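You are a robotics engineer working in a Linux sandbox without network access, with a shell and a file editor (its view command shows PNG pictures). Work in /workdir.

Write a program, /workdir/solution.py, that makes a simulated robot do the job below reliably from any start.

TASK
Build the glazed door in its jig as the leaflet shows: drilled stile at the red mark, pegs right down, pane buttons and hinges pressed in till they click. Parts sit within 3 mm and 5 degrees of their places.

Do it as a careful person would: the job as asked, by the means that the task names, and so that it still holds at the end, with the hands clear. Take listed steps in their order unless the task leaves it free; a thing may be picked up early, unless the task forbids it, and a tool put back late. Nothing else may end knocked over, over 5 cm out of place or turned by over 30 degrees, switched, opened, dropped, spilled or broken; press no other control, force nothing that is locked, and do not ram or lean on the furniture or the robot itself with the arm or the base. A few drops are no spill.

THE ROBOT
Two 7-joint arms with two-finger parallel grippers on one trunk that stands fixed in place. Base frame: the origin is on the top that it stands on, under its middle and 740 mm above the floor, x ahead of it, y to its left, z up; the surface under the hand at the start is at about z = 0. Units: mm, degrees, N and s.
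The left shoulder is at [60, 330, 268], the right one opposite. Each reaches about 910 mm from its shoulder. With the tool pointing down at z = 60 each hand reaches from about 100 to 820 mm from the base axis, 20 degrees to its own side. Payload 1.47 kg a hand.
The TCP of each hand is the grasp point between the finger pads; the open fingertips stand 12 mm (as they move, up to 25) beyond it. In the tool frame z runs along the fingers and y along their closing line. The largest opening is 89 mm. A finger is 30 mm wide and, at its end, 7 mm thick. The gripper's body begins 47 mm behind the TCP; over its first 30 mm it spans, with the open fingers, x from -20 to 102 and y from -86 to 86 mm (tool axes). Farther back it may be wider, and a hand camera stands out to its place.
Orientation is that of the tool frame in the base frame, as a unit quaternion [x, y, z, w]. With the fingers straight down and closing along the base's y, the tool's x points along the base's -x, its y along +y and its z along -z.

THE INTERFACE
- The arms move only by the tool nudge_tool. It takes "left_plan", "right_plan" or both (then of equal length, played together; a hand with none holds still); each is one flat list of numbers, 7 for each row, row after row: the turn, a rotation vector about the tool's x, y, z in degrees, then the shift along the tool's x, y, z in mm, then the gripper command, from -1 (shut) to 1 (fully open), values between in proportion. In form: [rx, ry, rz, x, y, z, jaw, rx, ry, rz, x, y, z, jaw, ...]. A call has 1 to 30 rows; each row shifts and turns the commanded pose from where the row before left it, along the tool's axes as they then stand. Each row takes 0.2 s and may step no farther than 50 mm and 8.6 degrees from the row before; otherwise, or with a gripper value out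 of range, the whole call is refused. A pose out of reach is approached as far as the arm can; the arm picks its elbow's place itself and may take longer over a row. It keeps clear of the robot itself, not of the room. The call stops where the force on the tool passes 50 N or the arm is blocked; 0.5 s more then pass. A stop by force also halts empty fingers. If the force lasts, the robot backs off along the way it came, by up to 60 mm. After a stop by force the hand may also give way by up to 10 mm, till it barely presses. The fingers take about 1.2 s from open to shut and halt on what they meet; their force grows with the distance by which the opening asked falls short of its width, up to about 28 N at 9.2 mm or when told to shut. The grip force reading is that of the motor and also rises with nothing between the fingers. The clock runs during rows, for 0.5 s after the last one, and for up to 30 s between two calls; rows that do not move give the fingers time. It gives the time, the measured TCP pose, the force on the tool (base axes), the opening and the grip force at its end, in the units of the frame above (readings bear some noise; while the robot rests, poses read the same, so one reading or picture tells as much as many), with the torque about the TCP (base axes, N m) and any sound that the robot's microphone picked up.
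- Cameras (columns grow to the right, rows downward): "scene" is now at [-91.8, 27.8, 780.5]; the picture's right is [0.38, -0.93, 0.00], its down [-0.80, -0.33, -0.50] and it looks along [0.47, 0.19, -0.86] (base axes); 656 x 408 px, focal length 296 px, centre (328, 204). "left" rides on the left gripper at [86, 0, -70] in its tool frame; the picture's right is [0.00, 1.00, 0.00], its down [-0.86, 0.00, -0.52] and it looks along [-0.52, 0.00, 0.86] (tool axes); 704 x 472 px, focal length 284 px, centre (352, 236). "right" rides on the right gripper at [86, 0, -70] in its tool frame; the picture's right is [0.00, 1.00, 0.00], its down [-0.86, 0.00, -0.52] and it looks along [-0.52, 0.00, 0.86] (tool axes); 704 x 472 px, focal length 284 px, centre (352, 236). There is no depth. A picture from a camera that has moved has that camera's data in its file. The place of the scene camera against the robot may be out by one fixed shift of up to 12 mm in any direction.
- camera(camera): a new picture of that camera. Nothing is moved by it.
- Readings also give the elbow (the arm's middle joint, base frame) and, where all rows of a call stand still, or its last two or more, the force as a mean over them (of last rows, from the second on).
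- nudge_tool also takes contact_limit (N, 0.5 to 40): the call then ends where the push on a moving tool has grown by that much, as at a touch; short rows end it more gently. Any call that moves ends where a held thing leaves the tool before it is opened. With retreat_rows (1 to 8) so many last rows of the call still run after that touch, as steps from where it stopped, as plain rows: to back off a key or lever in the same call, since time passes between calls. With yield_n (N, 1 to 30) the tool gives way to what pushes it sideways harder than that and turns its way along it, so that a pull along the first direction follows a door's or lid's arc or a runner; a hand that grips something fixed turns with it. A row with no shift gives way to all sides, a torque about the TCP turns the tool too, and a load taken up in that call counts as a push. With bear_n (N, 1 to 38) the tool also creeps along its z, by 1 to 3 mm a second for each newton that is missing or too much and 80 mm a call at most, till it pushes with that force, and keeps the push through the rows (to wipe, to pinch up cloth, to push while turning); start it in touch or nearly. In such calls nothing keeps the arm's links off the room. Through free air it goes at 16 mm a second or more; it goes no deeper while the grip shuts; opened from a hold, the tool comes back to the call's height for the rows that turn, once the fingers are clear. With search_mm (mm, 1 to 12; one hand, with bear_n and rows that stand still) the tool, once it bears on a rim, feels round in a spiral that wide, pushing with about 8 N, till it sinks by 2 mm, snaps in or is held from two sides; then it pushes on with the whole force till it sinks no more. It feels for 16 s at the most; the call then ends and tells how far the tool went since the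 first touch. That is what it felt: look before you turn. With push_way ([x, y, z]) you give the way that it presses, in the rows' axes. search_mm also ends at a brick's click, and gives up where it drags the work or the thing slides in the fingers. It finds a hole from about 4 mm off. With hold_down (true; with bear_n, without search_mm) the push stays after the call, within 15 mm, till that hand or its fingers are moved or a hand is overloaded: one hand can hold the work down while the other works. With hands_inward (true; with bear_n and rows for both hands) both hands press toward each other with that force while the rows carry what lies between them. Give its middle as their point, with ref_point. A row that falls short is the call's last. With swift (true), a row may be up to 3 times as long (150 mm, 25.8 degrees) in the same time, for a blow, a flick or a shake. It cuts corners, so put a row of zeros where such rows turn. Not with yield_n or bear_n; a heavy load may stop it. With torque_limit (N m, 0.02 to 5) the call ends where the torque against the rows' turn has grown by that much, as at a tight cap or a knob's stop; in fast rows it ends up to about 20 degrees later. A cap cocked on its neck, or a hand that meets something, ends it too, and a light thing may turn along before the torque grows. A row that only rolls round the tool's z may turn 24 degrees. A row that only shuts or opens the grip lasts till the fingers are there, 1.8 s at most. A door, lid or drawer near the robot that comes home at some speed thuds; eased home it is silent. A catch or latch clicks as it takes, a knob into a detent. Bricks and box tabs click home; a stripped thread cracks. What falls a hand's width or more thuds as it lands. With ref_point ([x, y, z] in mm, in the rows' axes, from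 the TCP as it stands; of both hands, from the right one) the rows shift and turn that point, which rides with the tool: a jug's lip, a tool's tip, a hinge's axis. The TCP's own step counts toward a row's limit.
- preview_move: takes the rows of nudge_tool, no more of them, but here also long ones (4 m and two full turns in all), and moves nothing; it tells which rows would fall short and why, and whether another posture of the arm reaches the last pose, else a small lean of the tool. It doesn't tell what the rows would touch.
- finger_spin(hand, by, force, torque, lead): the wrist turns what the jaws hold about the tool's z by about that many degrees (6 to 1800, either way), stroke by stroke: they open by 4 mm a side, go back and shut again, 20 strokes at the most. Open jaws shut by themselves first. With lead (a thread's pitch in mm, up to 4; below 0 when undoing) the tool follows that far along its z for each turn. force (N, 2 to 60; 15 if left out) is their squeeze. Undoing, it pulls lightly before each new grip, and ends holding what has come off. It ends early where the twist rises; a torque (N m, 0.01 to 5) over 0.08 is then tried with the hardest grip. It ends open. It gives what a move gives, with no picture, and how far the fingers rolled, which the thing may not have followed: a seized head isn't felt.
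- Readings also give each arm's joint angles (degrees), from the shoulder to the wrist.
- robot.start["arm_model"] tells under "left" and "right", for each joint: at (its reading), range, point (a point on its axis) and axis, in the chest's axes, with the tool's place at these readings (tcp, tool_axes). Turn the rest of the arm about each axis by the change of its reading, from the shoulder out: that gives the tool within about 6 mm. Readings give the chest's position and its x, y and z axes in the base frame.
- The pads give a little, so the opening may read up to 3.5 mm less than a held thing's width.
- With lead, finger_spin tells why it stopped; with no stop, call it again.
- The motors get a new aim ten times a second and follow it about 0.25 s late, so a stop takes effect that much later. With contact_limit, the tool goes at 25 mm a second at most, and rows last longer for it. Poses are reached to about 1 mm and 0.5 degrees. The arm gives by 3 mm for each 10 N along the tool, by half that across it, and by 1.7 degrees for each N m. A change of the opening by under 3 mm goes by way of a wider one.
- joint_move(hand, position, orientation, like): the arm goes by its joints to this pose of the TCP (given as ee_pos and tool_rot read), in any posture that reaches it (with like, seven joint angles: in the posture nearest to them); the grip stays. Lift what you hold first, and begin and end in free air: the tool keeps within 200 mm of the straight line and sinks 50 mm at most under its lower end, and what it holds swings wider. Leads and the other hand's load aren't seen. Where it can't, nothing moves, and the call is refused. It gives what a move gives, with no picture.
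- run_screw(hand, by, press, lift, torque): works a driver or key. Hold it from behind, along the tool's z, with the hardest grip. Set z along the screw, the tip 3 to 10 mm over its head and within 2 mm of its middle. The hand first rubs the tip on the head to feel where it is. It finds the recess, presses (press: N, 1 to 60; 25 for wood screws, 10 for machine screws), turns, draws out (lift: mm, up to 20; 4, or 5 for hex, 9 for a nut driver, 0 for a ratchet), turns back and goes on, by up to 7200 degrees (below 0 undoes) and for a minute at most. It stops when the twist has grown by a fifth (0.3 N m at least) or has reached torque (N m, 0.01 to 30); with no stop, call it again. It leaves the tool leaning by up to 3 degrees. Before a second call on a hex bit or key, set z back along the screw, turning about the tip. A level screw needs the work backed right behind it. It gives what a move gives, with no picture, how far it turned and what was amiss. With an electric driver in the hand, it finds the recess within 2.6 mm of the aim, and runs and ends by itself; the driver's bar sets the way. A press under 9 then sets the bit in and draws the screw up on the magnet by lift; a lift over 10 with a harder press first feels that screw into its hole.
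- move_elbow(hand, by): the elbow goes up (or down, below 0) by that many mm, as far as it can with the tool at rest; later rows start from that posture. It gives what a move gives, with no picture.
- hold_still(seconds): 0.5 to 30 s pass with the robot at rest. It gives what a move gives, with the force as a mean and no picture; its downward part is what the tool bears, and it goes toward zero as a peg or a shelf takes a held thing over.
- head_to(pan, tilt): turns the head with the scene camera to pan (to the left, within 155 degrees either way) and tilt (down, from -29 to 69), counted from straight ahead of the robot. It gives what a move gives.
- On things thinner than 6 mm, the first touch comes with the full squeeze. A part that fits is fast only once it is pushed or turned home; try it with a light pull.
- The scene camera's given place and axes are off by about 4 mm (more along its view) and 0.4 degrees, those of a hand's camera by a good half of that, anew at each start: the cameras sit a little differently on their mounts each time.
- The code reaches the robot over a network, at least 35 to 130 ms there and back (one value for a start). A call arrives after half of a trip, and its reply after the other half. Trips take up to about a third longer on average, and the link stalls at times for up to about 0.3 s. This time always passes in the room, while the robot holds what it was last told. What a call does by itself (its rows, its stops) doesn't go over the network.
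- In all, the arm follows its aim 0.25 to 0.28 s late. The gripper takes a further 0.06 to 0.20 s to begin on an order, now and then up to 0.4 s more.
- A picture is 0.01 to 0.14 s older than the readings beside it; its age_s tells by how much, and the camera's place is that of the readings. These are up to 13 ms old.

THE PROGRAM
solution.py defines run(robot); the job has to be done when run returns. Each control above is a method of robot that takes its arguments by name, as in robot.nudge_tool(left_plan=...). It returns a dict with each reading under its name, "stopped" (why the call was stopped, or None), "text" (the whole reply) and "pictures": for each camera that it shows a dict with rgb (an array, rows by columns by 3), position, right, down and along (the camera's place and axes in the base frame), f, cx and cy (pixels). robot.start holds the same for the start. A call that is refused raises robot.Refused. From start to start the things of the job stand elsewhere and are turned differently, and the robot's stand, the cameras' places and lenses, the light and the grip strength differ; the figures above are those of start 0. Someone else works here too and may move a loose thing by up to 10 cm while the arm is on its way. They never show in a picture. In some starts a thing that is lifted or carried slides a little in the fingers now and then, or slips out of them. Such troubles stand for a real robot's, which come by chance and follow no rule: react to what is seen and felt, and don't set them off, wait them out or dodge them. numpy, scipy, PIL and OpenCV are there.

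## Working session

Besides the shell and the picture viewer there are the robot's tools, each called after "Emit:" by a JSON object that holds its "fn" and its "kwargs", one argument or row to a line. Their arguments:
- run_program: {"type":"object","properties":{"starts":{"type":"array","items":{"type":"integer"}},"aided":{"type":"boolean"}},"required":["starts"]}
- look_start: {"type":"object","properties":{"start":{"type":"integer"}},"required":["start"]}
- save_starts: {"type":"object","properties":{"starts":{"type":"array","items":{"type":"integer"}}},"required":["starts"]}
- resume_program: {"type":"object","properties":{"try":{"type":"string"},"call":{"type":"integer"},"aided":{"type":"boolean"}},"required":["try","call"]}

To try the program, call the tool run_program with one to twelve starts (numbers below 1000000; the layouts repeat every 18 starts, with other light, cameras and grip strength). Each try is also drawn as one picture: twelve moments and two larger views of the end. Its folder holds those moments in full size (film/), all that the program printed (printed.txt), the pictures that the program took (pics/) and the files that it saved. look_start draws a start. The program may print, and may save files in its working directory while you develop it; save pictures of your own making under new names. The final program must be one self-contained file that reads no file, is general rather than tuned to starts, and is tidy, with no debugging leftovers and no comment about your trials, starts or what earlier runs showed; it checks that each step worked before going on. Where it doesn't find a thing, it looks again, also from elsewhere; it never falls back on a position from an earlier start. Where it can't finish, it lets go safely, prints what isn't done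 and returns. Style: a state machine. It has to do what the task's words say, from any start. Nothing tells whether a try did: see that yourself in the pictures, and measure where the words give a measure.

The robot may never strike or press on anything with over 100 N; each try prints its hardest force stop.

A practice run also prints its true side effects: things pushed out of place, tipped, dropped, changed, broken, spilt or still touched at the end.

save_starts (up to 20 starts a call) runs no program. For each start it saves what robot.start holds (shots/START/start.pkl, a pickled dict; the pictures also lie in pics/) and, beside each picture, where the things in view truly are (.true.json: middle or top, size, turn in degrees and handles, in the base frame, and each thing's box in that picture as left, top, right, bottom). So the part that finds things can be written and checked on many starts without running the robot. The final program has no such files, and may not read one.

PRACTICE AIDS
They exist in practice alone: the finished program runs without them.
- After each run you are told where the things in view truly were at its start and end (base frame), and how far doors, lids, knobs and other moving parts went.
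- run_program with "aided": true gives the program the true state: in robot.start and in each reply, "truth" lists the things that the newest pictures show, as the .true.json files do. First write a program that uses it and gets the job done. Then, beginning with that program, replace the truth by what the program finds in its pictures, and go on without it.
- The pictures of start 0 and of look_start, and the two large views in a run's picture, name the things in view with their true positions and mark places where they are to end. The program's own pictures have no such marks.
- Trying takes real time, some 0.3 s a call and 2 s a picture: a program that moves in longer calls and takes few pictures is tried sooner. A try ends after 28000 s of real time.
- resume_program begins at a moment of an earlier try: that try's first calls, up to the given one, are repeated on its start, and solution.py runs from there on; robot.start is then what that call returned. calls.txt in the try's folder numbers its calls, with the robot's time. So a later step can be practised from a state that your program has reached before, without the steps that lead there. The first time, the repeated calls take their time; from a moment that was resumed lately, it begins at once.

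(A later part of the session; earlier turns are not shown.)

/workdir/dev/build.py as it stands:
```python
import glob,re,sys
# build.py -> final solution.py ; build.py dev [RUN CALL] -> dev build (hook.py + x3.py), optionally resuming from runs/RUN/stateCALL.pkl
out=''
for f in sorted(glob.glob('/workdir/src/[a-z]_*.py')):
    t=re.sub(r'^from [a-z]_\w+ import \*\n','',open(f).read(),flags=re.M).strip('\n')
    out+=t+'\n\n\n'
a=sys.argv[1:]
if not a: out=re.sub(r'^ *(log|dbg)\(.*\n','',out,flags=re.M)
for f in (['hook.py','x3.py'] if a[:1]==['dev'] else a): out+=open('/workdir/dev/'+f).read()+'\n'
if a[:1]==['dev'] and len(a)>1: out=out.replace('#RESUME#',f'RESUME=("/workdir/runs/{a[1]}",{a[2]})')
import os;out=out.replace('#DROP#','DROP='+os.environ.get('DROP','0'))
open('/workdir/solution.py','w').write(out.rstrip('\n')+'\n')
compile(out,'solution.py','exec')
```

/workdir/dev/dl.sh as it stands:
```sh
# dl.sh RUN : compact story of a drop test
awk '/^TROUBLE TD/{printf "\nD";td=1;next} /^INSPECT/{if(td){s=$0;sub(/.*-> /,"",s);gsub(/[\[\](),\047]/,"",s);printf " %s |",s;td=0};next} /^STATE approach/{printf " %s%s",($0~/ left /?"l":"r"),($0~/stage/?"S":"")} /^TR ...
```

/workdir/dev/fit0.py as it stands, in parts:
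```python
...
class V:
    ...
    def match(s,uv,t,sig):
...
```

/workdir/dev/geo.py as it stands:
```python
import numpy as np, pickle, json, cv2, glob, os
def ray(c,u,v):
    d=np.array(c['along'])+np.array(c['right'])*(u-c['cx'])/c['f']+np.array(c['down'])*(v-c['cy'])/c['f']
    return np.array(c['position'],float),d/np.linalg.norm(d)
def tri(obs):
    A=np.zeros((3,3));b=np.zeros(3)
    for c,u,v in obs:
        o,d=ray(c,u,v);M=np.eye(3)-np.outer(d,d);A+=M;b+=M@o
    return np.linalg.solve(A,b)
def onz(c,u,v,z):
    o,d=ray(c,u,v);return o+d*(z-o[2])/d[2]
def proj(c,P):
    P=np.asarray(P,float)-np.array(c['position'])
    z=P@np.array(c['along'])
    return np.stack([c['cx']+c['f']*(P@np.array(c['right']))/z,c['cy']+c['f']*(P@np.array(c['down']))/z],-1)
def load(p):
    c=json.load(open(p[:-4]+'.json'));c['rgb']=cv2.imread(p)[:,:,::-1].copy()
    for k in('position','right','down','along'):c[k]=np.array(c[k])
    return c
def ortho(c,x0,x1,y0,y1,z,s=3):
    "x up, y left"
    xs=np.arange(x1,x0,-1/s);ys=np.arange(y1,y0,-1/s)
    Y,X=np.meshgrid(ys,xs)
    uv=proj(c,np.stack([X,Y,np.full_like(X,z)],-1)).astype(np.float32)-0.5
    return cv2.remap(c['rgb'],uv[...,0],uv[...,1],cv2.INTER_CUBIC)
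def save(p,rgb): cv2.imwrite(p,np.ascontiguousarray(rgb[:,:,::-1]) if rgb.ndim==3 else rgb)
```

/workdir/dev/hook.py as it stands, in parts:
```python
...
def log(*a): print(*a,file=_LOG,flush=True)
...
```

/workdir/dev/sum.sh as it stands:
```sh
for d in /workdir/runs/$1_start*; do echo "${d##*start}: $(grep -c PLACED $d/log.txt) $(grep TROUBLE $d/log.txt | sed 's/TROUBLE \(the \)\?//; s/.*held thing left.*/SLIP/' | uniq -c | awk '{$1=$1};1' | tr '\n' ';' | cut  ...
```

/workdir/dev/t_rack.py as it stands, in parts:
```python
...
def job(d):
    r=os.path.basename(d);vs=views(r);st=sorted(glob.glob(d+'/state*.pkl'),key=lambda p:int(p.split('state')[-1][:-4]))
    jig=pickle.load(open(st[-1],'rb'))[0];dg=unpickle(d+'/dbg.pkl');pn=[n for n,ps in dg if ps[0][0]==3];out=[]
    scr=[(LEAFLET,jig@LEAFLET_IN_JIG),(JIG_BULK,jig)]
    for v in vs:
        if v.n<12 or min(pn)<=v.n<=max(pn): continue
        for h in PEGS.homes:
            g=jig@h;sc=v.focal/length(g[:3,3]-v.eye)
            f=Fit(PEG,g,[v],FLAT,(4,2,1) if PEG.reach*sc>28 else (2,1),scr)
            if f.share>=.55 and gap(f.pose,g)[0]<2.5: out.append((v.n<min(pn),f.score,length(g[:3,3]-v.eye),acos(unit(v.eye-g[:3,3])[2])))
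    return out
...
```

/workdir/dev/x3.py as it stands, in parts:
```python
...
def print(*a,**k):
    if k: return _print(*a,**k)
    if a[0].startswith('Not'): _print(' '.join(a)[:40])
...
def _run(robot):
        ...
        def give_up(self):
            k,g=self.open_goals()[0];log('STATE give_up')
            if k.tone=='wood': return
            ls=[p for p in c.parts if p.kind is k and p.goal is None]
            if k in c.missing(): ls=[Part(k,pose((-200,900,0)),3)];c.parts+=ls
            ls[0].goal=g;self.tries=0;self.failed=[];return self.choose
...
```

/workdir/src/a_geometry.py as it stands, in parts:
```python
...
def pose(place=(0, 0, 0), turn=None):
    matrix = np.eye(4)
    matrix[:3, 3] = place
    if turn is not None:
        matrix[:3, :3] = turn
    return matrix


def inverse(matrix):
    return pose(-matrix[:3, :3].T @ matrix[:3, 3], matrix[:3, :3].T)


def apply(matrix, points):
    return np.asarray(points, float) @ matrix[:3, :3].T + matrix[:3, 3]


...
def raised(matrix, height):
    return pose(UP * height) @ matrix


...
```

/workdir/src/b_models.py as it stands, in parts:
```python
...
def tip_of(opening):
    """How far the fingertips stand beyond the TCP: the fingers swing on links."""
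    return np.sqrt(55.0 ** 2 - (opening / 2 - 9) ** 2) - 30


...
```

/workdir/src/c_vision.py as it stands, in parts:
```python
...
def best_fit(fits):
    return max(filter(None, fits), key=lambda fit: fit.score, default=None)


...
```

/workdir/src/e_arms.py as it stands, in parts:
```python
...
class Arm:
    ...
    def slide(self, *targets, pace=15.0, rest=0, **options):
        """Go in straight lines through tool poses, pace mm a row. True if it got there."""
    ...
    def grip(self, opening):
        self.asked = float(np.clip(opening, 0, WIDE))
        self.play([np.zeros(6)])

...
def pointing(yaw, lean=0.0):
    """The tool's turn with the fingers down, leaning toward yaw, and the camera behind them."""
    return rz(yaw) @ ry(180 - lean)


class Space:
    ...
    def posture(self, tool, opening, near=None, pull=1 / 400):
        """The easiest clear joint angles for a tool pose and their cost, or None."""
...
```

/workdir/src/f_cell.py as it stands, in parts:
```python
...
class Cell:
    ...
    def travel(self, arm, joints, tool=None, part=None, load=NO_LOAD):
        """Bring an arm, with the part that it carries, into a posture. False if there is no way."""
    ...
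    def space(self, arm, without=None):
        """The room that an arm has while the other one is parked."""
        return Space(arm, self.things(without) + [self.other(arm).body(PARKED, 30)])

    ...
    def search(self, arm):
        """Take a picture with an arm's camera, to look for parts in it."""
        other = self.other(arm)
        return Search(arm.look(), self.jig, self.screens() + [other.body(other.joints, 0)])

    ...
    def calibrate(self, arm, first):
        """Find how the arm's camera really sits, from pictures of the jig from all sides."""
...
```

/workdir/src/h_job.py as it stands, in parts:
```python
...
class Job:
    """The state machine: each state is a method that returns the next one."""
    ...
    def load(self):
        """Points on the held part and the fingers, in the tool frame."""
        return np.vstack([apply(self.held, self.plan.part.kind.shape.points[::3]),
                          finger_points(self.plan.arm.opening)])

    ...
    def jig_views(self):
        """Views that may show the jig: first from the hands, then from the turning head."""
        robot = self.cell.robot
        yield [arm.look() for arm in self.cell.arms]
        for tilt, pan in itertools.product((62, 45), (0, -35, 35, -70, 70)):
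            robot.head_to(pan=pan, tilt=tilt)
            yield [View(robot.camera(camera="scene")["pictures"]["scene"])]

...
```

Emit:
{"fn": "run_program", "kwargs": {
  "starts": [2,5,22,25,12,32]
}}

```text
start 2: the program ran to its end; ended at 1548 s after 773 calls; force stops 0; side effects: none; picture: runs/051_start2/film.png
truly, at the start (base frame, mm): drilled hinge stile middle [274.0, 267.0, 9.0], turned 0.0 degrees; plain stile middle [323.0, 337.0, 9.0], turned 0.0 degrees; door rail middle [251.0, 411.0, 9.0], turned 5.0 degrees; door rail middle [306.0, 580.0, 9.0], turned 120.0 degrees; long glazing bar middle [351.0, -245.0, 9.0], turned -92.0 degrees; short glazing bar middle [402.0, -209.0, 9.0], turned -94.0 degrees; corner peg middle [440.0, 207.0, 21.0], turned -90.0 degrees; frosted pane middle [193.0, -183.0, 16.0], turned -95.0 degrees; corner peg middle [440.0, 165.0, 21.0], turned -90.0 degrees; frosted pane middle [204.0, -314.0, 16.0], turned -83.0 degrees; corner peg middle [440.0, 123.0, 21.0], turned -90.0 degrees; frosted pane middle [280.0, -184.0, 16.0], turned -93.0 degrees; corner peg middle [440.0, 81.0, 21.0], turned -90.0 degrees; frosted pane middle [280.0, -329.0, 16.0], turned -91.0 degrees; pane button middle [440.0, 39.0, 17.0], turned -90.0 degrees; pane button middle [440.0, -3.0, 17.0], turned -90.0 degrees
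truly, at the end (base frame, mm): drilled hinge stile middle [357.0, 61.0, 21.0], turned -90.0 degrees; plain stile middle [203.0, 61.0, 21.0], turned 90.0 degrees; door rail middle [280.0, 177.0, 21.0], turned 0.0 degrees; door rail middle [280.0, -56.0, 21.0], turned 180.0 degrees; long glazing bar middle [351.0, -245.0, 9.0], turned -92.0 degrees; short glazing bar middle [402.0, -209.0, 9.0], turned -94.0 degrees; corner peg middle [360.0, 180.0, 29.0], turned -82.0 degrees; frosted pane middle [193.0, -183.0, 16.0], turned -95.0 degrees; corner peg middle [200.0, -59.0, 29.0], turned 125.0 degrees; frosted pane middle [204.0, -314.0, 16.0], turned -83.0 degrees; corner peg middle [200.0, 180.0, 29.0], turned -101.0 degrees; frosted pane middle [280.0, -184.0, 16.0], turned -93.0 degrees; corner peg middle [360.0, -59.0, 29.0], turned -122.0 degrees; frosted pane middle [280.0, -329.0, 16.0], turned -91.0 degrees; pane button middle [440.0, 39.0, 17.0], turned -90.0 degrees; pane button middle [440.0, -3.0, 17.0], turned -90.0 degrees

start 5: the program ran to its end; ended at 1000 s after 772 calls; force stops 0; side effects: none; picture: runs/051_start5/film.png
truly, at the start (base frame, mm): drilled hinge stile middle [357.0, 317.0, 9.0], turned 180.0 degrees; plain stile middle [474.0, 402.0, 9.0], turned 0.0 degrees; door rail middle [219.0, 497.0, 9.0], turned 33.0 degrees; door rail middle [394.0, 624.0, 9.0], turned -66.0 degrees; long glazing bar middle [403.0, -220.0, 9.0], turned -89.0 degrees; short glazing bar middle [525.0, -310.0, 9.0], turned 101.0 degrees; corner peg middle [490.0, 257.0, 21.0], turned -90.0 degrees; frosted pane middle [247.0, -143.0, 16.0], turned -91.0 degrees; corner peg middle [490.0, 215.0, 21.0], turned -90.0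 degrees; frosted pane middle [241.0, -277.0, 16.0], turned -97.0 degrees; corner peg middle [490.0, 173.0, 21.0], turned -90.0 degrees; frosted pane middle [329.0, -139.0, 16.0], turned -90.0 degrees; corner peg middle [490.0, 131.0, 21.0], turned -90.0 degrees; frosted pane middle [321.0, -263.0, 16.0], turned -88.0 degrees; pane button middle [490.0, 89.0, 17.0], turned -90.0 degrees; pane button middle [490.0, 47.0, 17.0], turned -90.0 degrees
truly, at the end (base frame, mm): drilled hinge stile middle [407.0, 110.0, 21.0], turned -90.0 degrees; plain stile middle [253.0, 110.0, 21.0], turned 90.0 degrees; door rail middle [330.0, 226.0, 21.0], turned 0.0 degrees; door rail middle [330.0, -7.0, 21.0], turned -180.0 degrees; long glazing bar middle [403.0, -220.0, 9.0], turned -89.0 degrees; short glazing bar middle [525.0, -310.0, 9.0], turned 101.0 degrees; frosted pane middle [247.0, -143.0, 16.0], turned -91.0 degrees; corner peg middle [251.0, 229.0, 29.0], turned -79.0 degrees; frosted pane middle [241.0, -277.0, 16.0], turned -97.0 degrees; frosted pane middle [329.0, -139.0, 16.0], turned -90.0 degrees; corner peg middle [250.0, -10.0, 29.0], turned 146.0 degrees; frosted pane middle [321.0, -263.0, 16.0], turned -88.0 degrees; pane button middle [490.0, 88.0, 17.0], turned -89.0 degrees; pane button middle [490.0, 47.0, 17.0], turned -90.0 degrees; pane button middle [490.0, 5.0, 17.0], turned -90.0 degrees; pane button middle [432.0, -74.0, 11.0], turned 80.0 degrees

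start 22: the program ran to its end; ended at 967 s after 611 calls; force stops 0; side effects: none; picture: runs/051_start22/film.png
truly, at the start (base frame, mm): drilled hinge stile middle [330.0, -131.0, 9.0], turned -132.0 degrees; plain stile middle [289.0, -70.0, 9.0], turned 45.0 degrees; door rail middle [198.0, -58.0, 9.0], turned 45.0 degrees; door rail middle [124.0, -36.0, 9.0], turned 46.0 degrees; long glazing bar middle [782.0, -654.0, 9.0], turned -131.0 degrees; short glazing bar middle [831.0, -402.0, 9.0], turned -47.0 degrees; corner peg middle [483.0, -73.0, 21.0], turned -45.0 degrees; frosted pane middle [583.0, -531.0, 16.0], turned -46.0 degrees; corner peg middle [513.0, -103.0, 21.0], turned -45.0 degrees; frosted pane middle [685.0, -606.0, 16.0], turned -42.0 degrees; corner peg middle [542.0, -132.0, 21.0], turned -45.0 degrees; frosted pane middle [649.0, -467.0, 16.0], turned -45.0 degrees; corner peg middle [572.0, -162.0, 21.0], turned -45.0 degrees; frosted pane middle [742.0, -560.0, 16.0], turned -45.0 degrees; pane button middle [602.0, -192.0, 17.0], turned -45.0 degrees; pane button middle [631.0, -221.0, 17.0], turned -45.0 degrees
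truly, at the end (base frame, mm): drilled hinge stile middle [528.0, -235.0, 21.0], turned -45.0 degrees; plain stile middle [419.0, -345.0, 21.0], turned 135.0 degrees; door rail middle [391.0, -207.0, 21.0], turned 45.0 degrees; door rail middle [557.0, -373.0, 21.0], turned -135.0 degrees; long glazing bar middle [782.0, -654.0, 9.0], turned -131.0 degrees; short glazing bar middle [831.0, -402.0, 9.0], turned -47.0 degrees; frosted pane middle [583.0, -531.0, 16.0], turned -46.0 degrees; frosted pane middle [685.0, -606.0, 16.0], turned -42.0 degrees; frosted pane middle [649.0, -467.0, 16.0], turned -45.0 degrees; frosted pane middle [742.0, -560.0, 16.0], turned -45.0 degrees; pane button middle [602.0, -192.0, 17.0], turned -45.0 degrees; pane button middle [631.0, -221.0, 17.0], turned -45.0 degrees; pane button middle [661.0, -251.0, 17.0], turned -45.0 degrees; pane button middle [687.0, -358.0, 11.0], turned 156.0 degrees; cup hinge middle [453.0, 70.0, 31.0], turned -105.0 degrees; cup hinge middle [110.0, 124.0, 31.0], turned 122.0 degrees

start 25: the program ran to its end; ended at 2011 s after 835 calls; force stops 0; side effects: none; picture: runs/051_start25/film.png
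truly, at the start (base frame, mm): drilled hinge stile middle [378.0, -159.0, 9.0], turned 45.0 degrees; plain stile middle [318.0, -97.0, 9.0], turned 47.0 degrees; door rail middle [100.0, -91.0, 9.0], turned -149.0 degrees; door rail middle [243.0, -444.0, 9.0], turned 143.0 degrees; long glazing bar middle [784.0, -482.0, 9.0], turned -56.0 degrees; short glazing bar middle [908.0, -353.0, 9.0], turned -178.0 degrees; corner peg middle [518.0, -108.0, 21.0], turned -45.0 degrees; frosted pane middle [623.0, -570.0, 16.0], turned -41.0 degrees; corner peg middle [548.0, -138.0, 21.0], turned -45.0 degrees; frosted pane middle [715.0, -659.0, 16.0], turned -44.0 degrees; corner peg middle [578.0, -168.0, 21.0], turned -45.0 degrees; frosted pane middle [679.0, -514.0, 16.0], turned -53.0 degrees; corner peg middle [607.0, -197.0, 21.0], turned -45.0 degrees; frosted pane middle [782.0, -602.0, 16.0], turned -51.0 degrees; pane button middle [621.0, -247.0, 10.0], turned -110.0 degrees; pane button middle [667.0, -257.0, 17.0], turned -45.0 degrees
truly, at the end (base frame, mm): drilled hinge stile middle [564.0, -270.0, 21.0], turned -45.0 degrees; plain stile middle [455.0, -380.0, 21.0], turned 135.0 degrees; door rail middle [592.0, -408.0, 21.0], turned -135.0 degrees; door rail middle [427.0, -242.0, 21.0], turned 45.0 degrees; long glazing bar middle [784.0, -482.0, 9.0], turned -56.0 degrees; short glazing bar middle [908.0, -353.0, 9.0], turned -178.0 degrees; corner peg middle [481.0, -184.0, 29.0], turned -46.0 degrees; frosted pane middle [623.0, -570.0, 16.0], turned -41.0 degrees; frosted pane middle [715.0, -659.0, 16.0], turned -44.0 degrees; corner peg middle [651.0, -353.0, 29.0], turned -56.0 degrees; frosted pane middle [679.0, -514.0, 16.0],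 turned -53.0 degrees; corner peg middle [563.0, -195.0, 4.0], turned 70.0 degrees; frosted pane middle [782.0, -602.0, 16.0], turned -51.0 degrees; pane button middle [621.0, -249.0, 10.0], turned -106.0 degrees; pane button middle [667.0, -257.0, 17.0], turned -45.0 degrees; pane button middle [696.0, -286.0, 17.0], turned -45.0 degrees

start 12: the program ran to its end; ended at 1295 s after 557 calls; force stops 0; side effects: none; picture: runs/051_start12/film.png
truly, at the start (base frame, mm): drilled hinge stile middle [186.0, 224.0, 9.0], turned -177.0 degrees; plain stile middle [355.0, 296.0, 9.0], turned 0.0 degrees; door rail middle [592.0, 358.0, 9.0], turned 66.0 degrees; door rail middle [261.0, 440.0, 9.0], turned -21.0 degrees; long glazing bar middle [517.0, -249.0, 9.0], turned 8.0 degrees; short glazing bar middle [500.0, -388.0, 9.0], turned -120.0 degrees; corner peg middle [490.0, 157.0, 21.0], turned -90.0 degrees; frosted pane middle [246.0, -236.0, 16.0], turned -90.0 degrees; corner peg middle [490.0, 115.0, 21.0], turned -90.0 degrees; frosted pane middle [245.0, -379.0, 16.0], turned -88.0 degrees; corner peg middle [490.0, 73.0, 21.0], turned -90.0 degrees; frosted pane middle [332.0, -232.0, 16.0], turned -88.0 degrees; corner peg middle [490.0, 31.0, 21.0], turned -90.0 degrees; frosted pane middle [329.0, -371.0, 16.0], turned -90.0 degrees; pane button middle [490.0, -11.0, 17.0], turned -90.0 degrees; pane button middle [490.0, -53.0, 17.0], turned -90.0 degrees
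truly, at the end (base frame, mm): drilled hinge stile middle [407.0, 10.0, 21.0], turned -90.0 degrees; plain stile middle [253.0, 10.0, 21.0], turned 90.0 degrees; door rail middle [330.0, -107.0, 21.0], turned -180.0 degrees; door rail middle [330.0, 128.0, 21.0], turned 0.0 degrees; long glazing bar middle [517.0, -249.0, 9.0], turned 8.0 degrees; short glazing bar middle [500.0, -388.0, 9.0], turned -120.0 degrees; corner peg middle [251.0, 130.0, 29.0], turned -146.0 degrees; frosted pane middle [246.0, -236.0, 16.0], turned -90.0 degrees; corner peg middle [410.0, 130.0, 29.0], turned -101.0 degrees; frosted pane middle [245.0, -379.0, 16.0], turned -88.0 degrees; corner peg middle [410.0, -110.0, 29.0], turned -101.0 degrees; frosted pane middle [332.0, -232.0, 16.0], turned -88.0 degrees; corner peg middle [251.0, -111.0, 29.0], turned 88.0 degrees; frosted pane middle [329.0, -371.0, 16.0], turned -90.0 degrees; pane button middle [491.0, -11.0, 17.0], turned -90.0 degrees; pane button middle [490.0, -53.0, 17.0], turned -90.0 degrees

start 32: the program ran to its end; ended at 1524 s after 1058 calls; force stops 1, the hardest at 57 N; side effects: none; picture: runs/051_start32/film.png
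truly, at the start (base frame, mm): drilled hinge stile middle [366.0, -78.0, 9.0], turned -3.0 degrees; plain stile middle [406.0, -6.0, 9.0], turned -1.0 degrees; door rail middle [305.0, 69.0, 9.0], turned -4.0 degrees; door rail middle [236.0, 178.0, 9.0], turned 164.0 degrees; long glazing bar middle [135.0, -632.0, 9.0], turned 92.0 degrees; short glazing bar middle [450.0, -651.0, 9.0], turned -44.0 degrees; corner peg middle [490.0, -143.0, 21.0], turned -90.0 degrees; frosted pane middle [239.0, -539.0, 16.0], turned -93.0 degrees; corner peg middle [490.0, -185.0, 21.0], turned -90.0 degrees; frosted pane middle [241.0, -671.0, 16.0], turned -90.0 degrees; corner peg middle [490.0, -227.0, 21.0], turned -90.0 degrees; frosted pane middle [330.0, -535.0, 16.0], turned -88.0 degrees; corner peg middle [490.0, -269.0, 21.0], turned -90.0 degrees; frosted pane middle [328.0, -668.0, 16.0], turned -94.0 degrees; pane button middle [490.0, -311.0, 17.0], turned -90.0 degrees; pane button middle [490.0, -353.0, 17.0], turned -90.0 degrees
truly, at the end (base frame, mm): drilled hinge stile middle [407.0, -290.0, 21.0], turned -90.0 degrees; plain stile middle [253.0, -290.0, 21.0], turned 90.0 degrees; door rail middle [330.0, -173.0, 21.0], turned 0.0 degrees; door rail middle [331.0, -407.0, 21.0], turned -180.0 degrees; long glazing bar middle [135.0, -632.0, 9.0], turned 92.0 degrees; short glazing bar middle [450.0, -651.0, 9.0], turned -44.0 degrees; frosted pane middle [239.0, -539.0, 16.0], turned -93.0 degrees; corner peg middle [250.0, -170.0, 29.0], turned -169.0 degrees; frosted pane middle [241.0, -671.0, 16.0], turned -90.0 degrees; corner peg middle [411.0, -411.0, 29.0], turned -90.0 degrees; frosted pane middle [330.0, -535.0, 16.0], turned -88.0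 degrees; corner peg middle [513.0, -282.0, 4.0], turned 13.0 degrees; frosted pane middle [328.0, -668.0, 16.0], turned -94.0 degrees; pane button middle [489.0, -311.0, 17.0], turned -90.0 degrees; pane button middle [490.0, -353.0, 17.0], turned -90.0 degrees; pane button middle [490.0, -395.0, 17.0], turned -90.0 degrees
```

```bash
cd /workdir && cat > dev/story.py <<'E'
from rv import *
import re
for d in sorted(glob.glob(f'/workdir/runs/{sys.argv[1]}*')):
    st=sorted(glob.glob(d+'/state*.pkl'));J=inverse(pickle.load(open(st[0],'rb'))[0]);o=[];on=False;n=0
    for l in open(d+'/log.txt'):
        m=re.match(r' +#(\d+)',l);n=m.group(1) if m else n
        if 'TROUBLE TD' in l: on=True
        if not on: continue
        if l.startswith('INSPECT'):
            m=re.search(r"\(\[(.*)\], 'tilt (\d+) \S+ (\S+)'",l)
            if m and float(m.group(3))>=.66: o.append('(%d,%d,%d/%s)'%(*apply(J,np.array(eval(m.group(1)))).round(),m.group(2)))
            else: o.append('?')
        elif l.startswith('STATE approach'): o.append('A'+l.split('cost ')[1].split('.')[0]+'s'*('stage' in l))
        elif l.startswith('STATE push_a'): o.append(f'P{n}')
        elif l.startswith('STATE draw'): o.append(f'D{n}')
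        elif l.startswith('STATE give'): o.append('GIVEUP')
        elif l.startswith('PLACED'): o.append('OK\n  ')
        elif 'passed its limit' in l: o.append(f'FORCE{n}')
        elif l.startswith('TROUBLE'): o.append('!'+'_'.join(l.split()[-3:]).replace('TROUBLE_',''))
    print(d.split('start')[1],' '.join(o).strip())
E
cd dev; python3 story.py 051
```

```text
12 !TD (158,98,31/1) A0 OK
   A0 !TD ? (141,0,4/90) A1 OK
   A0 !TD (179,167,4/90) A10s !beside_the_peg (179,167,4/90) A11s !where_it_was (178,167,4/90) P282 (179,167,4/90) A11s !beside_the_peg (179,167,4/90) A12s !it_should_be (178,164,4/90) A13s (112,-353,4/90) A7 OK
   P373 (141,0,4/90) P387 (141,0,4/90) D399 (139,2,5/76) D413 (140,3,2/90) D426 (138,15,4/90) P439 (138,15,4/90) P453 (139,15,4/90) D465 (137,10,4/90) P479 (136,10,2/90) D491 (137,32,4/90) A13s !TD (28,29,16/90) A8 OK
2 !TD (135,129,4/90) A1 OK
   A0 !TD (153,15,31/1) A1 !where_it_was (152,15,31/1) A2 OK
   A1 !TD ? (179,69,16/43) A4 !where_it_was (179,68,14/44) A5 OK
   P413 (136,128,1/88) D427 (136,131,4/90) P442 (160,149,20/9) A2 !where_it_was (135,131,4/90) P465 (160,149,20/10) A2 !it_should_be (136,131,4/90) D493 (136,128,4/90) P506 (157,151,23/29) A3 !where_it_was (136,127,4/90) D531 (134,121,4/90) P544 (135,121,4/90) P558 (134,121,4/90) P572 (134,121,4/90) D584 (135,114,4/90) P599 (135,114,4/90) P611 (136,114,2/90) D623 (135,118,4/90) D638 (135,122,4/90) D651 (134,125,4/90) P664 (134,125,4/90) P678 (134,125,4/90) D692 (124,162,4/90) A12 !TD (-1,-67,16/90) A7 !where_it_was (-1,-67,16/90) A8 OK
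22 !TD (165,95,31/1) A1 OK
   A0 !TD ? ? A1 !beside_the_peg A2 !beside_the_peg A3 OK
   A4 !where_it_was A1 !TD ? ? A1 !where_it_was !the_measured_one A2 ? ? !isn't_right_down ? ? (-28,60,16/90) A8 OK
   (-191,86,4/90) A7 !TD (-253,-139,4/90) A7 OK
25 !TD ? (163,105,22/11) A0 OK
   A0 !TD (138,-8,11/64) A1 OK
   A1 !where_it_was ? (162,104,24/18) A2 !where_it_was ? (162,103,27/16) A3 !where_it_was ? (163,103,29/16) A2 !where_it_was ? (162,64,26/10) A2 !where_it_was ? (162,65,24/14) A3 !it_should_be ? (163,63,29/16) A3 !where_it_was ? (163,64,30/16) A4 !it_should_be ? (160,21,30/5) A2 !where_it_was ? ? (81,-94,34/90) A8 !TD (43,78,30/0) A1 OK
   D460 (133,0,4/90) D473 (133,6,4/90) D486 (132,15,4/90) D503 (132,34,4/90) P516 (132,34,4/90) P528 (132,34,4/90) D540 (133,41,4/90) P557 (132,42,4/90) P569 (132,41,4/90) D581 (132,47,4/90) P598 (132,47,4/90) P610 (132,47,4/90) D622 (163,20,27/8) A3 !where_it_was (133,52,3/97) D648 (132,57,4/90) P665 (132,57,4/90) P677 (132,57,4/90) D689 (132,61,4/90) P704 (132,62,4/90) P718 (132,62,4/90) D730 (133,67,4/90) P745 (132,68,4/90) P759 (132,67,4/90) P771 (132,67,4/90) D783 (133,62,4/90) D800 (132,57,4/90) D817 (131,53,4/90) GIVEUP GIVEUP
32 !TD (153,112,18/90) A1 !it_should_be (161,147,22/1) A2 OK
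   A1 !TD (165,33,13/96) A2 OK
   A8 !where_it_was (154,112,18/90) A9 !TD (2,222,4/90) A7 OK
   D317 ? (159,145,29/8) A2 !where_it_was ? ? A2 !where_it_was ? (163,103,31/10) A3 !where_it_was ? (161,147,31/2) A3 !where_it_was ? ? A3 !it_should_be (186,3,4/90) P824 (186,3,4/90) P836 (186,3,4/90) D848 (186,5,4/90) D865 (180,-2,4/90) P878 (180,-2,4/90) P891 (180,-1,4/90) P904 (180,-2,4/90) P917 (180,-1,4/90) D930 (183,7,4/93) P947 (183,6,4/90) D960 (188,9,4/90) P977 (188,8,4/90) P989 (188,9,4/90) P1001 (188,9,4/90) P1013 (188,9,4/90) D1025 (187,11,4/90) D1039 (184,8,4/90) GIVEUP GIVEUP
5 !TD (154,102,18/90) A1 OK
   A0 !TD ? ? ? ? ? ? ? ? A1 OK
   A8 !where_it_was (154,102,19/91) ? (160,62,18/18) A3 !where_it_was ? ? A1 !where_it_was A2 !TD (127,45,4/90) A11s !where_it_was (127,47,4/90) A11s (-220,-179,4/90) A9 OK
   A7 !TD (-145,-57,18/0) A1 OK
```

```bash
cd /workdir && grep -A9 "STATE push_away 373" runs/051_start12/log.txt | cut -c1-260; grep -A8 "STATE draw_away 399" runs/051_start12/log.txt | tail -4| cut -c1-260; grep -h "hardest" runs/051_start32/log.txt | head -1 | cut -c1-330; grep -h INSPECT runs/051_start25/log.txt | sed -n 4,14p | cut -c1-120
```

```text
STATE push_away 373
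  #374 t764.3 r2221 joint r [378.4, -119.2, 400.2] F [-0.5, 0.2, -0.4] w 59.5 [ 35 -17   0 106  -2  91  36]  
  #375 t766.0 r2222 joint r [153.1, -329.9, 562.7] F [0.7, -0.1, -0.7] w 59.5 [  0 -45   0  90   0 135   0]  
  #376 t767.1 r2222 nudge l [153.2, 330.0, 562.6] F [-0.1, -0.1, 0.1] w 0.2   
  #377 t769.6 r2224 joint l [468.0, -25.6, 88.4] F [-0.5, 0.4, -0.6] w 0.2 [ 37  24   4 110  -2  46 -48]  
  #378 t771.4 r2225 nudge l [467.9, -25.4, 47.8] F [-0.1, -0.6, 0.0] w 0.2   
  #379 t773.5 r2226 nudge l [468.7, -25.2, 30.5] F [0.6, -0.6, -0.2] w 0.2  {'contact_limit': 3} stopped in row 7 (left hand): the force on the tool changed by as much as was asked; the commanded pose now lies on the row's line, as far along as the tool got
  #380 t774.2 r2226 nudge l [468.6, -25.3, 32.0] F [-0.4, 0.6, 0.9] w 0.2   
  #381 t776.4 r2228 nudge l [468.8, -25.0, 93.9] F [0.5, 0.7, -0.3] w 0.2   
STATE recover 381
  #404 t857.8 r2402 nudge r [465.9, 7.4, 32.1] F [0.5, -0.2, 0.2] w 0.0  {'contact_limit': 3} stopped in row 7 (right hand): the force on the tool changed by as much as was asked; the commanded pose now lies on the row's line, as far along as the tool got
  #405 t862.4 r2411 nudge r [462.6, 15.0, 28.7] F [2.2, -3.0, 3.3] w 0.0 [ 40  28   0 115   0  37 -49] {'bear_n': 4, 'contact_limit': 15} 
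  #406 t863.2 r2412 joint r [462.6, 15.1, 28.7] F [0.7, 0.5, 0.7] w 0.0 [ 40  28   0 114   0  37 -49]  
  #407 t865.3 r2416 nudge r [462.0, 14.6, 90.1] F [-0.7, -0.3, -0.6] w 0.0   
  #123 t191.8 r290 nudge r [297.7, -209.7, 77.0] F [1.9, -5.4, 3.1] w 37.2 [ 42 -23 -15 167 -14  38  39]  stops so far: 1, the hardest at 57 N | stopped in row 14 (right hand): the force on the tool passed its limit at 57 N (the readings are from after the stop); the commanded pose is now the measured one
INSPECT peg [ 554. -139.   79.] 2.29 -> ([567.7, -142.1, 21.1], 'tilt 86 0.37 0.59')
INSPECT peg [ 554. -139.   79.] 2.29 -> ([549.8, -136.3, 22.1], 'tilt 11 0.40 0.68')
INSPECT peg [ 615. -202.   79.] 2.25 -> ([612.1, -233.6, 11.5], 'tilt 64 0.39 0.77')
INSPECT peg [ 550. -136.   22.] 3.00 -> ([576.6, -171.4, 23.3], 'tilt 47 0.22 0.36')
INSPECT peg [ 550. -136.   22.] 3.00 -> ([549.7, -137.3, 24.5], 'tilt 18 0.44 0.79')
INSPECT peg [ 550. -137.   25.] 3.00 -> ([513.3, -107.0, 18.8], 'tilt 4 0.23 0.39')
INSPECT peg [ 550. -137.   25.] 3.00 -> ([550.7, -137.4, 26.8], 'tilt 16 0.45 0.79')
INSPECT peg [ 551. -137.   27.] 3.00 -> ([511.0, -114.5, 14.9], 'tilt 19 0.28 0.35')
INSPECT peg [ 551. -137.   27.] 3.00 -> ([551.7, -137.6, 29.5], 'tilt 16 0.47 0.80')
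INSPECT peg [ 552. -138.   30.] 3.00 -> ([514.0, -106.9, 19.0], 'tilt 5 0.24 0.40')
INSPECT peg [ 552. -138.   30.] 3.00 -> ([578.2, -165.1, 25.6], 'tilt 10 0.46 0.78')
```

```bash
cd /workdir/dev && cat > t_pz.py <<'E'
from rv import *
import re
o=[]
for d in sorted(glob.glob(f'/workdir/runs/{sys.argv[1]}*')):
    st=sorted(glob.glob(d+'/state*.pkl'));J=inverse(pickle.load(open(st[0],'rb'))[0]);on=False
    for l in open(d+'/log.txt'):
        if l.startswith('STATE'): on='push_away' in l
        if on and "'contact_limit': 3" in l:
            p=apply(J,np.array(eval(re.search(r'\[.*?\]',l).group(0))));o.append((round(p[0],1),round(p[1]),round(p[2]-tip_of(0),1)))
print(' '.join('%.1f,%d:%.1f'%x for x in sorted(o)))
E
python3 t_pz.py 051; cd ..; sed -n '/STATE approach.*rail/,/#126 /p' runs/051_start32/log.txt | grep -v " joint \|camera\|predicted" | tail -22 | cut -c1-150
```

```text
131.9,0:15.8 132.0,1:16.1 135.7,-19:6.4 135.8,34:6.3 135.9,24:6.3 136.0,-35:6.2 136.0,90:6.2 136.3,89:6.2 136.4,34:6.3 136.6,-25:8.2 136.6,79:6.5 136.6,86:6.1 136.7,79:6.2 136.8,13:6.2 136.8,86:6.1 136.9,27:6.1 136.9,28:6.3 136.9,86:6.3 137.3,8:6.4 137.3,23:6.3 137.3,96:6.2 137.4,8:6.4 137.4,93:6.2 137.4,94:6.2 137.5,33:6.3 137.6,13:6.1 137.6,96:6.2 138.4,-21:9.3 139.0,-35:6.2 182.3,33:6.3 182.7,34:6.1 183.3,44:6.2 183.4,44:6.2 183.5,-37:6.3 183.8,-28:7.6 184.0,132:8.2 184.2,-33:16.1 184.4,-37:6.2 186.0,38:19.4 186.3,-26:6.0 186.7,-27:6.2
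  #1041 t1471.0 r2567 nudge l [153.3, 330.0, 562.7] F [-0.2, 0.3, -0.7] w 0.0   stops so far: 1, the hardest at 57 N
  #1044 t1478.0 r2576 nudge l [518.9, -285.1, 56.1] F [-0.1, -0.6, -0.7] w 0.0   stops so far: 1, the hardest at 57 N
  #1045 t1480.1 r2580 nudge l [519.8, -284.5, 36.5] F [0.6, -0.4, -0.1] w 0.0  {'contact_limit': 3} stops so far: 1, the hardest at 57 N | stopped in 
  #1046 t1484.8 r2589 nudge l [513.8, -296.5, 35.5] F [0.0, 0.5, 4.0] w 0.0 [ 45  69  15  48  -1  48 -41] {'bear_n': 4, 'contact_limit': 15} stops so 
  #1048 t1487.8 r2592 nudge l [512.8, -295.8, 97.5] F [0.2, 0.0, -0.8] w 0.0   stops so far: 1, the hardest at 57 N
STATE recover 1048
STATE back_off 1048
  #1049 t1489.0 r2594 nudge l [512.8, -296.0, 97.8] F [0.2, 0.6, 0.2] w 8.0   stops so far: 1, the hardest at 57 N
  #1050 t1490.2 r2595 nudge l [513.5, -296.3, 107.6] F [0.3, -0.3, 1.0] w 8.0   stops so far: 1, the hardest at 57 N
STATE look_again 1050
  #1054 pic 169 right
  pic err 169 [-0.06  0.17 -0.16] [-0.05  0.04 -0.01]
  #1057 pic 170 right
  pic err 170 [ 0.14 -0.11  0.39] [ 0.27  0.02 -0.04]
FLAT [ 513.7 -282.3    4.3] 0.90 0.89
INSPECT peg [ 509. -292.    4.] 3.00 -> ([513.7, -282.4, 3.8], 'tilt 90 0.49 0.89')
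STATE find_parts 1057
STATE choose 1057
STATE give_up 1057
STATE give_up
STATE choose 1057
STATE finish 1057
```

```bash
cd /workdir && cat > dev/probe.py <<'E'
def run(robot):
    job=Job(robot);c=job.cell
    jig=next(filter(None,(best_fit(map(find_jig,v)) for v in job.jig_views())));c.jig=raised(jig.pose,-jig.pose[2,3])
    a=c.arms[0];c.calibrate(a,True)
    for op,cases in ((0,[(8.5,25),(11,25),(13,25),(14.5,25),(16,25),(9,2),(9,4),(9,6),(9,9),(12,4),(12,9)]),(40,[(8.5,25),(11,25),(13,25),(15,25),(9,3),(9,7)])):
        a.grip(op);o=[]
        for out,ov in cases:
            t=c.jig@pose((146-15+ov,165+out+op/2,tip_of(op)),pointing(0))
            if not o: c.travel(a,c.space(a).posture(raised(t,60),op)[0],raised(t,60))
            a.slide(raised(t,20),pace=8,rest=2);a.slide(raised(t,-2),pace=2,contact_limit=3)
            p=apply(inverse(c.jig),a.pose[:3,3]);o.append('out%.1f ov%.1f back%.1f'%(p[1]-165-op/2,p[0]+15-146,14-p[2]+tip_of(op)))
            a.slide(raised(t,20),pace=8)
        print(op,'; '.join(o))
log=dbg=lambda *a:None;P=str
E
python3 dev/build.py probe.py; grep -E "^ *#(11[0-9]|12[0-6]) |STATE.* (1[01][0-9]|12[0-6])( |$)" runs/051_start32/log.txt | cut -c1-140 | grep -v " pic "
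```

```text
STATE let_go 102
STATE check 104
STATE choose 105
STATE approach 105 rail right [ 0.  3. 29.] lean 0 cost 1.2 
  #110 t167.0 r254 joint r [236.4, 177.7, 91.6] F [-1.3, -0.6, 0.0] w 64.2 [ 70  22   1 111  -1  47  88]  
  #112 t169.1 r256 nudge r [236.4, 177.5, 52.4] F [0.6, 0.5, -0.2] w 64.2   
STATE pick 112
  #114 t170.9 r258 nudge r [237.3, 177.1, 28.6] F [0.2, 0.5, 0.3] w 64.2  {'contact_limit': 5} 
  #115 t173.1 r261 nudge r [236.4, 177.5, 28.8] F [0.6, -1.0, 1.7] w 46.1   
  #116 t175.1 r264 nudge r [236.1, 177.7, 56.7] F [-0.3, -0.7, -0.2] w 46.1   
STATE carry 116
  #118 t182.2 r273 nudge r [323.6, -370.0, 69.6] F [0.1, -0.1, -0.5] w 40.0 [ 23 -27 -37 168 -28  37  11]  
  #119 t183.6 r276 nudge r [329.8, -407.0, 69.9] F [0.5, 0.6, -1.2] w 40.0   
STATE line_up 119
STATE recover 119
  #120 t185.0 r278 nudge r [330.9, -407.3, 72.6] F [-0.5, -0.6, -0.2] w 40.0   
STATE carry 120
STATE recover 121
  #122 t187.9 r283 nudge r [329.8, -407.1, 75.2] F [0.1, -0.1, -0.3] w 40.0   
STATE put_back 122
  #123 t191.8 r290 nudge r [297.7, -209.7, 77.0] F [1.9, -5.4, 3.1] w 37.2 [ 42 -23 -15 167 -14  38  39]  stops so far: 1, the hardest at 57
STATE recover 123
STATE back_off 123
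  #124 t192.8 r292 nudge r [298.0, -210.9, 77.2] F [0.2, -0.5, 0.9] w 47.3   stops so far: 1, the hardest at 57 N
  #125 t194.4 r294 nudge r [297.4, -211.6, 105.4] F [0.8, 0.4, 0.4] w 47.3   stops so far: 1, the hardest at 57 N
STATE look_again 125
  #126 t196.0 r296 joint r [334.9, -210.8, 224.5] F [-0.4, 0.6, 0.0] w 47.3 [ 18 -24   3 139   5  76  18]  stops so far: 1, the hardest at 5
```

Emit:
{"fn": "run_program", "kwargs": {
  "starts": [0]
}}

```text
start 0: the program ran to its end; ended at 119 s after 66 calls; force stops 0; side effects: none; picture: runs/052_start0/film.png
truly, at the start (base frame, mm): drilled hinge stile middle [296.0, 327.0, 9.0], turned -177.0 degrees; plain stile middle [363.0, 404.0, 9.0], turned 0.0 degrees; door rail middle [133.0, 468.0, 9.0], turned -180.0 degrees; door rail middle [222.0, 564.0, 9.0], turned 7.0 degrees; long glazing bar middle [505.0, -135.0, 9.0], turned -178.0 degrees; short glazing bar middle [593.0, -226.0, 9.0], turned 7.0 degrees; corner peg middle [490.0, 257.0, 21.0], turned -90.0 degrees; frosted pane middle [244.0, -144.0, 16.0], turned -94.0 degrees; corner peg middle [490.0, 215.0, 21.0], turned -90.0 degrees; frosted pane middle [241.0, -271.0, 16.0], turned -90.0 degrees; corner peg middle [490.0, 173.0, 21.0], turned -90.0 degrees; frosted pane middle [323.0, -132.0, 16.0], turned -92.0 degrees; corner peg middle [490.0, 131.0, 21.0], turned -90.0 degrees; frosted pane middle [317.0, -264.0, 16.0], turned -87.0 degrees; pane button middle [490.0, 89.0, 17.0], turned -90.0 degrees; pane button middle [467.0, 48.0, 10.0], turned 4.0 degrees
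truly, at the end (base frame, mm): drilled hinge stile middle [296.0, 327.0, 9.0], turned -177.0 degrees; plain stile middle [363.0, 404.0, 9.0], turned 0.0 degrees; door rail middle [133.0, 468.0, 9.0], turned -180.0 degrees; long glazing bar middle [505.0, -135.0, 9.0], turned -178.0 degrees; short glazing bar middle [593.0, -226.0, 9.0], turned 7.0 degrees; corner peg middle [490.0, 257.0, 21.0], turned -90.0 degrees; frosted pane middle [244.0, -144.0, 16.0], turned -94.0 degrees; corner peg middle [490.0, 215.0, 21.0], turned -90.0 degrees; frosted pane middle [241.0, -271.0, 16.0], turned -90.0 degrees; corner peg middle [490.0, 173.0, 21.0], turned -90.0 degrees; frosted pane middle [323.0, -132.0, 16.0], turned -92.0 degrees; corner peg middle [490.0, 131.0, 21.0], turned -90.0 degrees; frosted pane middle [317.0, -264.0, 16.0], turned -87.0 degrees; pane button middle [490.0, 89.0, 17.0], turned -90.0 degrees; pane button middle [467.0, 48.0, 10.0], turned 4.0 degrees; pane button middle [467.0, 3.0, 10.0], turned -109.0 degrees
0 out8.0 ov25.0 back7.9; out11.5 ov24.5 back7.8; out12.9 ov25.6 back13.9; out14.4 ov25.3 back13.7; out16.0 ov25.0 back13.8; out9.2 ov1.3 back13.7; out8.6 ov4.3 back13.9; out9.8 ov6.4 back13.9; out8.6 ov8.1 back11.2; out11.0 ov4.4 back13.7; out12.0 ov8.6 back10.8
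40 out8.0 ov25.0 back7.6; out11.1 ov24.9 back7.4; out13.5 ov25.1 back13.6; out14.2 ov25.5 back13.8; out9.4 ov3.4 back13.7; out9.2 ov6.6 back14.0
```

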